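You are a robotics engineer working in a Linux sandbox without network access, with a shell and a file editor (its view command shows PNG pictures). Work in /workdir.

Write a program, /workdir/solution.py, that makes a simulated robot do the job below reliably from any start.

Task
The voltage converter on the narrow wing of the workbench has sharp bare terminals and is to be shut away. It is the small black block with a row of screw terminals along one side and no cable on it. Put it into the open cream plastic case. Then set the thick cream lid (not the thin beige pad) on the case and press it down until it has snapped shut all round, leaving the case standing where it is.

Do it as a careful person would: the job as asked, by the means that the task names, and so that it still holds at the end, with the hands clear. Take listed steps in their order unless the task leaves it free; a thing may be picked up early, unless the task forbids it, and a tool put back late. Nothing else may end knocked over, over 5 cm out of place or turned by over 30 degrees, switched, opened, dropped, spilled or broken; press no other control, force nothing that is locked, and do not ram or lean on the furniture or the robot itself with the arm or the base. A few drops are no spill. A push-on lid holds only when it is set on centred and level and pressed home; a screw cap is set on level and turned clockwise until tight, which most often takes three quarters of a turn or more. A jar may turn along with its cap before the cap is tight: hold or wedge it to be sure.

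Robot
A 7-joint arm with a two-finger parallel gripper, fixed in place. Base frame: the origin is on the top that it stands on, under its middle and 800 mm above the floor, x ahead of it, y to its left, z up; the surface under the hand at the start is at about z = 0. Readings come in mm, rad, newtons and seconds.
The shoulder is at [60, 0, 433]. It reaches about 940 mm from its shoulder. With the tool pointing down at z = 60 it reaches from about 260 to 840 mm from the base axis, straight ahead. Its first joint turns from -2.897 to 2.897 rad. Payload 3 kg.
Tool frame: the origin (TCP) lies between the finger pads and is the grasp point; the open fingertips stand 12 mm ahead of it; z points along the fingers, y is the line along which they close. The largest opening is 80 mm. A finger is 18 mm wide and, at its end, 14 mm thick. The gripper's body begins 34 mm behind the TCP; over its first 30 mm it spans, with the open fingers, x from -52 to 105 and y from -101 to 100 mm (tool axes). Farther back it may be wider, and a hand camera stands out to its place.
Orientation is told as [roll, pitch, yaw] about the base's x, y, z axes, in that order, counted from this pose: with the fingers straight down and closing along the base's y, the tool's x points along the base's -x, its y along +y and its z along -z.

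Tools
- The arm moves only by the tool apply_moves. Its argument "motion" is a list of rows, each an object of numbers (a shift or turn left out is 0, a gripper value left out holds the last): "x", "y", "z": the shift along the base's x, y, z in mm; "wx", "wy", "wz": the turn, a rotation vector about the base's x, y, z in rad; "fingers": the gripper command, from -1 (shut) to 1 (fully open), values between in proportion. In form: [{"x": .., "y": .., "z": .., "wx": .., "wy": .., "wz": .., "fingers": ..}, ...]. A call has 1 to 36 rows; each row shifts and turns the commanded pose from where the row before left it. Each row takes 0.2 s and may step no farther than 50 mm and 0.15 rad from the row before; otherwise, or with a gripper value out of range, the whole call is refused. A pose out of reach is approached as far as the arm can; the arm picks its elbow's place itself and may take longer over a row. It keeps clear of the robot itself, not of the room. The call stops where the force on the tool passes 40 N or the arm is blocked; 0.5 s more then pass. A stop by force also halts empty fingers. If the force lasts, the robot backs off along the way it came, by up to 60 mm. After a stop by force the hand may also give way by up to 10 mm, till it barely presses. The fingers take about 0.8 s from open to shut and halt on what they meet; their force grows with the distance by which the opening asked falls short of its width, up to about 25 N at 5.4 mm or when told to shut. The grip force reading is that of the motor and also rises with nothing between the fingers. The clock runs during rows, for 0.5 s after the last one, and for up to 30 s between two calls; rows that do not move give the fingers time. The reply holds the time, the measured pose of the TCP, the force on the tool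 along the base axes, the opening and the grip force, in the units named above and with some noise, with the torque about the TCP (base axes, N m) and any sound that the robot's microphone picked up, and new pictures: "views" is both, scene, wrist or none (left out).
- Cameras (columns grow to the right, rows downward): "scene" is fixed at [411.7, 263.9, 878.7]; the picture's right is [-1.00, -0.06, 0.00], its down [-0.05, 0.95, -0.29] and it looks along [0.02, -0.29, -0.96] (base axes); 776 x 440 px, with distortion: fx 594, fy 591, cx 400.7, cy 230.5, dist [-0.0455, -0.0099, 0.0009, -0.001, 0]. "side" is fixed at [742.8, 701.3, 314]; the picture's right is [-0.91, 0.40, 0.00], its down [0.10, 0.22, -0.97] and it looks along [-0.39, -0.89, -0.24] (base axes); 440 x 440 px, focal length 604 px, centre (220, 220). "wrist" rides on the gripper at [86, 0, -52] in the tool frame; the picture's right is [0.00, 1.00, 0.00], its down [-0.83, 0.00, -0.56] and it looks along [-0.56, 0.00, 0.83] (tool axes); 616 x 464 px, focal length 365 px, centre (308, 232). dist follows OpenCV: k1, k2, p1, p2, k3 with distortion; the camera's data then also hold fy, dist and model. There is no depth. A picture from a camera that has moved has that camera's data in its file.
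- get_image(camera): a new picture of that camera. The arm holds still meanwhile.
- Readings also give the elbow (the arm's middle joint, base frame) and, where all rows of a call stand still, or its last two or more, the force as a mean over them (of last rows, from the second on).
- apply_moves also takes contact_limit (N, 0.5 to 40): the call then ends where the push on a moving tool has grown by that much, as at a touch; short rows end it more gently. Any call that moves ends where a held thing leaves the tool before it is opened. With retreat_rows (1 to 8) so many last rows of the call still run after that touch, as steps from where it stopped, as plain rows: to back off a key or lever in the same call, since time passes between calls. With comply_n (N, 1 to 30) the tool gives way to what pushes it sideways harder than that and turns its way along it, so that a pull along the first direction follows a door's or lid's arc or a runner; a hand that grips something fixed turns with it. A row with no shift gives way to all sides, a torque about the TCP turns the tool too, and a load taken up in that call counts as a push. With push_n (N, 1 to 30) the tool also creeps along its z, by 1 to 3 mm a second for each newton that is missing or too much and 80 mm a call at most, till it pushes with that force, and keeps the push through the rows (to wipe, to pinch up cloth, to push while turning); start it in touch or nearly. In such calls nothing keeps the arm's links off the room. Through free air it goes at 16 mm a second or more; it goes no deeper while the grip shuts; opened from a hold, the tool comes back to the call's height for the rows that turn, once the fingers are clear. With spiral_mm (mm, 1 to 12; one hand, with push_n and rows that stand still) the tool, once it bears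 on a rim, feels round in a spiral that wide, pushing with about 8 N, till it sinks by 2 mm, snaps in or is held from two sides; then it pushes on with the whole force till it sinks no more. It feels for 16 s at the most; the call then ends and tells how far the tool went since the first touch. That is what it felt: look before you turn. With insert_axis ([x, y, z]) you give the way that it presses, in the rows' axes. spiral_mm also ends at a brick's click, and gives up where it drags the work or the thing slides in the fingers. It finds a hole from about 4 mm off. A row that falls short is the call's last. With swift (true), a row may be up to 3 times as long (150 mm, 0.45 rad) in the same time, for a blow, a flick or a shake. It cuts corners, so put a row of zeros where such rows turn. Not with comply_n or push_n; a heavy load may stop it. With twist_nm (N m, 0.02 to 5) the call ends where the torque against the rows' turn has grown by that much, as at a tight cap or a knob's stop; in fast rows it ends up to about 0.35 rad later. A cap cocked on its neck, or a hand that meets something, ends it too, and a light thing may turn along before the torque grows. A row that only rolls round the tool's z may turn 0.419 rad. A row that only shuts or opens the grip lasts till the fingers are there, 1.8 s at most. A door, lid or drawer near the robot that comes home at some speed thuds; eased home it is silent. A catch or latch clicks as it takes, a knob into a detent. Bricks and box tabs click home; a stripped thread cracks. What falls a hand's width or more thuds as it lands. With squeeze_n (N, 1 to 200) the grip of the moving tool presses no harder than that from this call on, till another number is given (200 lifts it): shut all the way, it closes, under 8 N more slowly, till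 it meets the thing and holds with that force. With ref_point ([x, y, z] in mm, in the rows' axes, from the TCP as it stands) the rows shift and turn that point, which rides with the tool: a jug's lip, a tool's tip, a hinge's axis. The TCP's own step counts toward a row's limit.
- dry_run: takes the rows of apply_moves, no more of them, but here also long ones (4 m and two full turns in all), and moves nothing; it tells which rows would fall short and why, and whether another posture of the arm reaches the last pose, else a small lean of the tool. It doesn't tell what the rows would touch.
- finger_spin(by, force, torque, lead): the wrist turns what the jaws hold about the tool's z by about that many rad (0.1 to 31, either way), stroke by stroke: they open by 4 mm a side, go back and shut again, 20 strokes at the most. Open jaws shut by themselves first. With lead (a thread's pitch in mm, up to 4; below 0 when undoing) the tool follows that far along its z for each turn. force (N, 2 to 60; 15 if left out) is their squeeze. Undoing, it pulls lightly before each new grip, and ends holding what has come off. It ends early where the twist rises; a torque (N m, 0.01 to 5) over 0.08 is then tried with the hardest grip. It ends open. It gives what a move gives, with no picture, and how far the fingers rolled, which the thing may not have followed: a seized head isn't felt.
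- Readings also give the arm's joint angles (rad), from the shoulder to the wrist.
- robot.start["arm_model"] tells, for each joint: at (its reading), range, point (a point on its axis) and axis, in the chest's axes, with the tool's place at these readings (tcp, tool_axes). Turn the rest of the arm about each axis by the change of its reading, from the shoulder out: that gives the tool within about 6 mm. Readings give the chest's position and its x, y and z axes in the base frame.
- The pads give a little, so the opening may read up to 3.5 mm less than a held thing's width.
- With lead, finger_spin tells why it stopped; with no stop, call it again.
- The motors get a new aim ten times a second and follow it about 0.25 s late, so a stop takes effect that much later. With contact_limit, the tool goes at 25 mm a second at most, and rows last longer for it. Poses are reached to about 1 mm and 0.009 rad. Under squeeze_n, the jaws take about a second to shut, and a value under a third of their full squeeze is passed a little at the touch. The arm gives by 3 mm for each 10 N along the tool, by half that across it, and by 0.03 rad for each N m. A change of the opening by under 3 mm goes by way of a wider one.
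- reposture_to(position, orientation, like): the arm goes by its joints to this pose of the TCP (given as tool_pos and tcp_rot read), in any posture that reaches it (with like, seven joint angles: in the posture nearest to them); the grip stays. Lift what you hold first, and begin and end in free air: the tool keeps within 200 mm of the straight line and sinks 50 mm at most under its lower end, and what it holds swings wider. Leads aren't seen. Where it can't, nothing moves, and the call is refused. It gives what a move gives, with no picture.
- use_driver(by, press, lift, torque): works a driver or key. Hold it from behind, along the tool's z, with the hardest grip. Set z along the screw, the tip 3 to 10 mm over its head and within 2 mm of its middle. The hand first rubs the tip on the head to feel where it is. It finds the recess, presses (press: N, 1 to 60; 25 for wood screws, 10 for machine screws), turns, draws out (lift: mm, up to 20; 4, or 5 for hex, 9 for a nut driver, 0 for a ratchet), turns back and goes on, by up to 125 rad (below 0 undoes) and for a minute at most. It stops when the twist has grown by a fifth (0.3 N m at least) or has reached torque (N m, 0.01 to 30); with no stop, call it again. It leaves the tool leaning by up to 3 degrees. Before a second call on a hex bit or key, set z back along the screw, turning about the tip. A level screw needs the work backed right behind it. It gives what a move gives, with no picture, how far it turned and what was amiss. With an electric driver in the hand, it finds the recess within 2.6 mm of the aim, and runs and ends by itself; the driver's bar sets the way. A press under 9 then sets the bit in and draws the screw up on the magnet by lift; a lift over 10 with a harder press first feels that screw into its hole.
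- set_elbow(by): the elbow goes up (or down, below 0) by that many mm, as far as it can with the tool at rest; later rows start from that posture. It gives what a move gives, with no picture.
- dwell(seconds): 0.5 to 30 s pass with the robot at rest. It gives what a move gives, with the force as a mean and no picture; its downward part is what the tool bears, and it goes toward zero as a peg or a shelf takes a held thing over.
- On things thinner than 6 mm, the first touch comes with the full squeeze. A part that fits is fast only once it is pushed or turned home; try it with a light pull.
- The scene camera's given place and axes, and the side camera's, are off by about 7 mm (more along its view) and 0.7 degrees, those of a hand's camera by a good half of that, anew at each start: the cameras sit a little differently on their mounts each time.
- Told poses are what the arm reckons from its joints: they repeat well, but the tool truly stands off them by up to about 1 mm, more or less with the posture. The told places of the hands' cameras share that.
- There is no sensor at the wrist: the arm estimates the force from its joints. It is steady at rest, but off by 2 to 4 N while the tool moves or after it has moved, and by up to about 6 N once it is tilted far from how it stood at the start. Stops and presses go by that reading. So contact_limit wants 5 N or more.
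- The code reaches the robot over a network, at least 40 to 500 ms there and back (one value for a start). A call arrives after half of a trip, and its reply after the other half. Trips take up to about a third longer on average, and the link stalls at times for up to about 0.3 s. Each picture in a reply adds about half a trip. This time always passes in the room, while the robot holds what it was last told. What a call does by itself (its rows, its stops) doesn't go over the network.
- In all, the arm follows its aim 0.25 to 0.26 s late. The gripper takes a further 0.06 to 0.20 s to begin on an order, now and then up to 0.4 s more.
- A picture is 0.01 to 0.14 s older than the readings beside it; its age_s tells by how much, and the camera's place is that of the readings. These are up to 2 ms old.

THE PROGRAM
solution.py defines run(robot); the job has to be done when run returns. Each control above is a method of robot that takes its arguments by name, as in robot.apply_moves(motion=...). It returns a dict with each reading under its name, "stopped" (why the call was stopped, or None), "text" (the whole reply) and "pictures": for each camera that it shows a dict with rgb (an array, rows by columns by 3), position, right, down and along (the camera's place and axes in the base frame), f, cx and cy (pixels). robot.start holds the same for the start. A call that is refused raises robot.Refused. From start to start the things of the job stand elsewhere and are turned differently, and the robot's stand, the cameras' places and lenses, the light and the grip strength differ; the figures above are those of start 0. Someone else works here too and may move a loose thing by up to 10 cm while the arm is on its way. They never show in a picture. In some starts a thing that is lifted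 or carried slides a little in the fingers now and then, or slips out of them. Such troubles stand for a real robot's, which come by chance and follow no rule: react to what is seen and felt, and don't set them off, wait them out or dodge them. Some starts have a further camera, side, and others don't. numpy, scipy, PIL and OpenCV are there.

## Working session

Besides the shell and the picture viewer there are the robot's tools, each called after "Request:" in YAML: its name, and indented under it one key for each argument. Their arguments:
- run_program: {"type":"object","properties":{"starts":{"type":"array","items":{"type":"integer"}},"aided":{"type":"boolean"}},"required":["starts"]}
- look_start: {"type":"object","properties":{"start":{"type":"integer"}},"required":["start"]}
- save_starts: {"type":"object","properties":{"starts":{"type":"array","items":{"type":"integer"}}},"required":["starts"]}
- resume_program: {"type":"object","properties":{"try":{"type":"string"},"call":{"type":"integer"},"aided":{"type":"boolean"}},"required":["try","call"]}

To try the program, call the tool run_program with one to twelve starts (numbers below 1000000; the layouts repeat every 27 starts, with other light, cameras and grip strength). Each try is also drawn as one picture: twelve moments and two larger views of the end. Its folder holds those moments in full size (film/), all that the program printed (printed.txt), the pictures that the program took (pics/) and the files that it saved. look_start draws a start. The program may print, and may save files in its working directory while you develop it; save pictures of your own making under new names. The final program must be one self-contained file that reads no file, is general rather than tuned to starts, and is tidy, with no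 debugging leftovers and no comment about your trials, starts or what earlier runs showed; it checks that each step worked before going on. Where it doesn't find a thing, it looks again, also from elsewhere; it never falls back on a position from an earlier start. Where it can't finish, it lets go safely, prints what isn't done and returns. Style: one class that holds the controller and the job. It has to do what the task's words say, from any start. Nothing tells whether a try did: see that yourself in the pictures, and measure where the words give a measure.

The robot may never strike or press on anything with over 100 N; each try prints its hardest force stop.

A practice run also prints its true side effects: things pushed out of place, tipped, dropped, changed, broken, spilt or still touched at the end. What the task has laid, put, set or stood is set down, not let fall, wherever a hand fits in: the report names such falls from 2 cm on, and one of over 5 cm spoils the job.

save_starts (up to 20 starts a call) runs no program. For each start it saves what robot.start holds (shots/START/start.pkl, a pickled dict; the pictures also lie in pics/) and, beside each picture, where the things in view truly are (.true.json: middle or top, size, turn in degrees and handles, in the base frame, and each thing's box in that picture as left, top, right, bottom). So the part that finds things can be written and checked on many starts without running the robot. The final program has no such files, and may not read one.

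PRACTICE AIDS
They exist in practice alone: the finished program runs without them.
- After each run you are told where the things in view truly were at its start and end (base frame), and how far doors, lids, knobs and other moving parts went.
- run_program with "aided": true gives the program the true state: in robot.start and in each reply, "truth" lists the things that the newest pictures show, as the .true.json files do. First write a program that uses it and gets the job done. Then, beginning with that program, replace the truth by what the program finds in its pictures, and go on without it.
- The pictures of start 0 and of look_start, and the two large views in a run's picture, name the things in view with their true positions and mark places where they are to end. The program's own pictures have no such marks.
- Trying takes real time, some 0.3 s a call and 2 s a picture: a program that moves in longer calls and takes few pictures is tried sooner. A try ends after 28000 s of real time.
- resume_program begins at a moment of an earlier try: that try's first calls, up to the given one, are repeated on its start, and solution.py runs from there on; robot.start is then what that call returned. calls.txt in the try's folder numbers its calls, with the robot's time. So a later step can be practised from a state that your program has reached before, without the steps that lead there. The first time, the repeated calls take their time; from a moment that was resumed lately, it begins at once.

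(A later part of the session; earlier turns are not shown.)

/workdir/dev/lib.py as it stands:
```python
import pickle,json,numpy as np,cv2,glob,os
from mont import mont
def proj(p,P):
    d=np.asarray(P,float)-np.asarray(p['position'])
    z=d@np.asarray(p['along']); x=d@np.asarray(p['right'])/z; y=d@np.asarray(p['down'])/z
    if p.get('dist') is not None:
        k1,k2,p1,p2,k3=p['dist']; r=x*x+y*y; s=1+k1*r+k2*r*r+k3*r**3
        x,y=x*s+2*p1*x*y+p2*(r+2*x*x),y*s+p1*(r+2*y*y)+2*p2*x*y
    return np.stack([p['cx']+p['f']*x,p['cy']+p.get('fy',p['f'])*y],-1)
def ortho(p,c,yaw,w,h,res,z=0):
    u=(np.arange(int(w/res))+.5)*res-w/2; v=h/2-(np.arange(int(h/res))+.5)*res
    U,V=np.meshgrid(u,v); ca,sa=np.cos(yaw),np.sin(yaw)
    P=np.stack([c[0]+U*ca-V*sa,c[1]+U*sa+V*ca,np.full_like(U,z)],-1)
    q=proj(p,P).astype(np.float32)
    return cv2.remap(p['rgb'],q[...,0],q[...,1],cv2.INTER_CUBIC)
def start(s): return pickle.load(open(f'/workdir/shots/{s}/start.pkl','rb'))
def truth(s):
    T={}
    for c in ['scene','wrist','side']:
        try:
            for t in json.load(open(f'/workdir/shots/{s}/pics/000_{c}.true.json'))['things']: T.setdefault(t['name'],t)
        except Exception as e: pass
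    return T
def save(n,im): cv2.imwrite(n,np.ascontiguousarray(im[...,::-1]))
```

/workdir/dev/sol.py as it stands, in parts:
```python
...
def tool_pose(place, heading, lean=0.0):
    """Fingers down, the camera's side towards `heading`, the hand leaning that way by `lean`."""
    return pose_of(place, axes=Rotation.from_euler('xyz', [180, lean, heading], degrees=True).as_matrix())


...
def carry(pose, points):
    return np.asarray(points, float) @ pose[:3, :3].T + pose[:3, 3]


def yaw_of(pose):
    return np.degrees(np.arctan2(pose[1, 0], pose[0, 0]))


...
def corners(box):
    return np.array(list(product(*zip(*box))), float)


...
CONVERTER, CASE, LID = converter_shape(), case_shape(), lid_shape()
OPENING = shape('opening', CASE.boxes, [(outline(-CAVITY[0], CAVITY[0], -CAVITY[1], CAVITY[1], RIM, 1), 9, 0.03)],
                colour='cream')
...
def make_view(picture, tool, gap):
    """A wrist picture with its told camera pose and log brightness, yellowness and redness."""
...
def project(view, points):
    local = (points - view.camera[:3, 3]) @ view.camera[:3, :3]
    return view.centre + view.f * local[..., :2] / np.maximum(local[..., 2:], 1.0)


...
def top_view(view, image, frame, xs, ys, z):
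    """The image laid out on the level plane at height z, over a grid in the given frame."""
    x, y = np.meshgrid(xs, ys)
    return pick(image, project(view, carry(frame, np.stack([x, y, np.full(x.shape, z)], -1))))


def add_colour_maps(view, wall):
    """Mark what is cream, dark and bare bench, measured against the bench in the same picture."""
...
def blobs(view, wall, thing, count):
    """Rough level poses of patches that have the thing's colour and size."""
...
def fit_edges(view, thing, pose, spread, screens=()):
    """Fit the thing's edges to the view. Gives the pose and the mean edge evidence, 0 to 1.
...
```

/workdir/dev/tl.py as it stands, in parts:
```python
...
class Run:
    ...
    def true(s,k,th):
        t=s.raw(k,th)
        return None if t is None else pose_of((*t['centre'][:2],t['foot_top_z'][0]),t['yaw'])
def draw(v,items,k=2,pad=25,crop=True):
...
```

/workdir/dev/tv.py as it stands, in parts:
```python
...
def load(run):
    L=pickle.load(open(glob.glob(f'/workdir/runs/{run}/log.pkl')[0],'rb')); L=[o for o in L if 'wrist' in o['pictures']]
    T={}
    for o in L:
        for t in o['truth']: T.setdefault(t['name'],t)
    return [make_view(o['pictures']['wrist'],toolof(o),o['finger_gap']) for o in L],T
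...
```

View /workdir/dev/o.png

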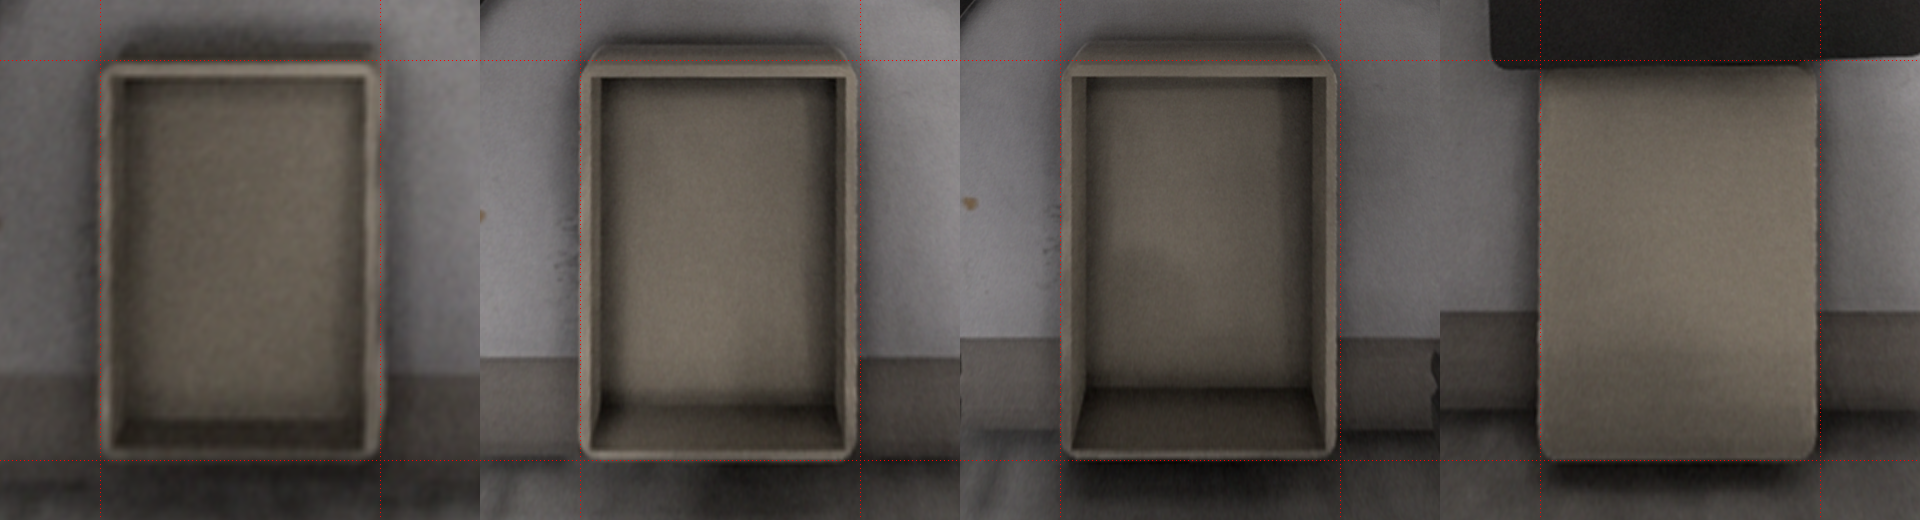

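```bash
cd /workdir/dev && ls ../runs/011_start1/pics | tail -4; python - <<'E'
from tl import *
R=Run('010_start1')
f=sorted(glob.glob('/workdir/runs/011_start1/pics/*wrist.png'))[-1]
j=json.load(open(f[:-4]+'.json')); print(j.keys())
p=dict(j,rgb=cv2.imread(f)[...,::-1].copy())
v=make_view(p,R.wall@tool_pose((411.9,75.2,127.1),90),80); v.camera=v.told@R.mount; add_colour_maps(v,R.wall)
im=draw(v,[],k=1,crop=False)
m=np.dstack([v.cream,v.bare,v.dark]); 
save('/workdir/dev/o.png',np.hstack([im,np.uint8(255*m)]))
for b in blobs(v,R.wall,LID,3): print(carry(np.linalg.inv(R.wall),b[:3,3]),yaw_of(b)-yaw_of(R.wall))
E
```

```text
128_wrist.json
128_wrist.png
138_wrist.json
138_wrist.png
dict_keys(['position', 'right', 'down', 'along', 'f', 'cx', 'cy', 'age_s'])
[401.47  54.     0.  ] 0.0
[398.47  99.     0.  ] 0.0
[407.47   9.     0.  ] 9.999999999999993
```

View /workdir/dev/o.png

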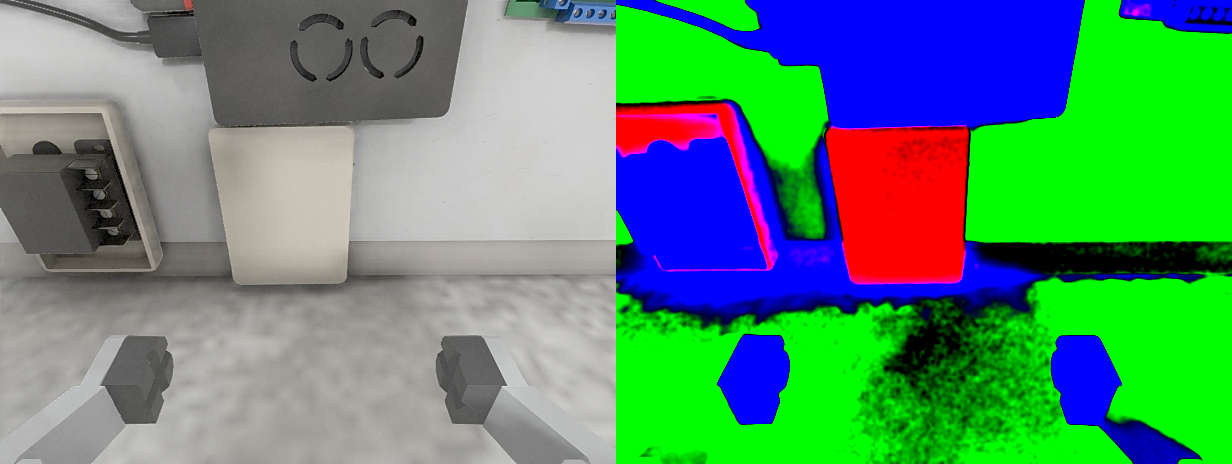

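```bash
cd /workdir/dev && cat > t_open.py <<'E'
from tl import *
def plain(v,pose,z):
    xs,ys=np.arange(-28,28.1,.7),np.arange(-43,43.1,.7)
    im=top_view(v,v.soft[...,0],pose,xs,ys,z); ok=top_view(v,v.clear,pose,xs,ys,z)>0
    ok=cv2.erode(np.uint8(ok),np.ones((11,11),np.uint8))>0
    if ok.mean()<.5: return np.nan
    a=np.abs(cv2.GaussianBlur(im,(0,0),1.5)-cv2.GaussianBlur(im,(0,0),4))
    return np.percentile(a[ok],95)*100
out={'lid':[],'case':[]}
for d in sorted(glob.glob('/workdir/runs/0*/log.pkl')):
    n=d.split('/')[-2]
    try: R=Run(n)
    except Exception as e: continue
    if R.wall is None: continue
    for k in range(2,len(R)):
        o=R.L[k]
        if o['tool_pos'][2]<100: continue
        for th in (LID,CASE):
            t=R.true(k,th)
            if t is None or t[2,3]>3: continue
            l=R.true(k,LID)
            if th is CASE and l is not None and l[2,3]>3: continue
            v=R[k]; q=project(v,carry(t,corners(th.bounds)))
            if q.min()<0 or (q.max(0)>[616,464]).any(): continue
            pl,el=fit_edges(v,LID,t,(3,3,3,0,0,3)); pc,ec=fit_edges(v,CASE,t,(3,3,3,0,0,3))
            out[th.name].append([el,ec,fit_edges(v,OPENING,pl,(1,1,0,0,0,1))[1],fit_edges(v,OPENING,pc,(1,1,0,0,0,1))[1],plain(v,pl,15),plain(v,pc,13)])
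for n,a in out.items():
    a=np.array(a); print(n,len(a),'evL evC openL openC plainL plainC'); print(np.nanpercentile(a,[0,5,50,95,100],axis=0))
E
time python t_open.py
```

```text
lid 56 evL evC openL openC plainL plainC
[[0.77 0.27 0.22 0.33 0.75 0.87]
 [0.78 0.29 0.29 0.46 0.88 1.04]
 [0.82 0.44 0.51 0.49 1.25 1.36]
 [0.86 0.51 0.56 0.64 1.72 1.7 ]
 [0.89 0.53 0.59 0.66 1.88 1.81]]
case 59 evL evC openL openC plainL plainC
[[ 0.58  0.68  0.45  0.74  3.16  3.28]
 [ 0.59  0.72  0.53  0.77  3.32  3.5 ]
 [ 0.76  0.77  0.7   0.87 20.03 20.38]
 [ 0.85  0.83  0.87  0.91 33.08 32.92]
 [ 0.87  0.84  0.92  0.92 34.93 33.68]]
real	0m24.176s
user	0m44.301s
sys	0m1.100s
```

```bash
cd /workdir/dev && cat >> t_open.py <<'E'
for n,a in out.items():
    a=np.array(a); print(n,'ratio',np.percentile(a[:,1]/a[:,0],[0,5,50,95,100]))
E
python t_open.py | tail -2
```

```text
lid ratio [0.32 0.36 0.54 0.61 0.63]
case ratio [0.85 0.9  1.01 1.28 1.41]
```

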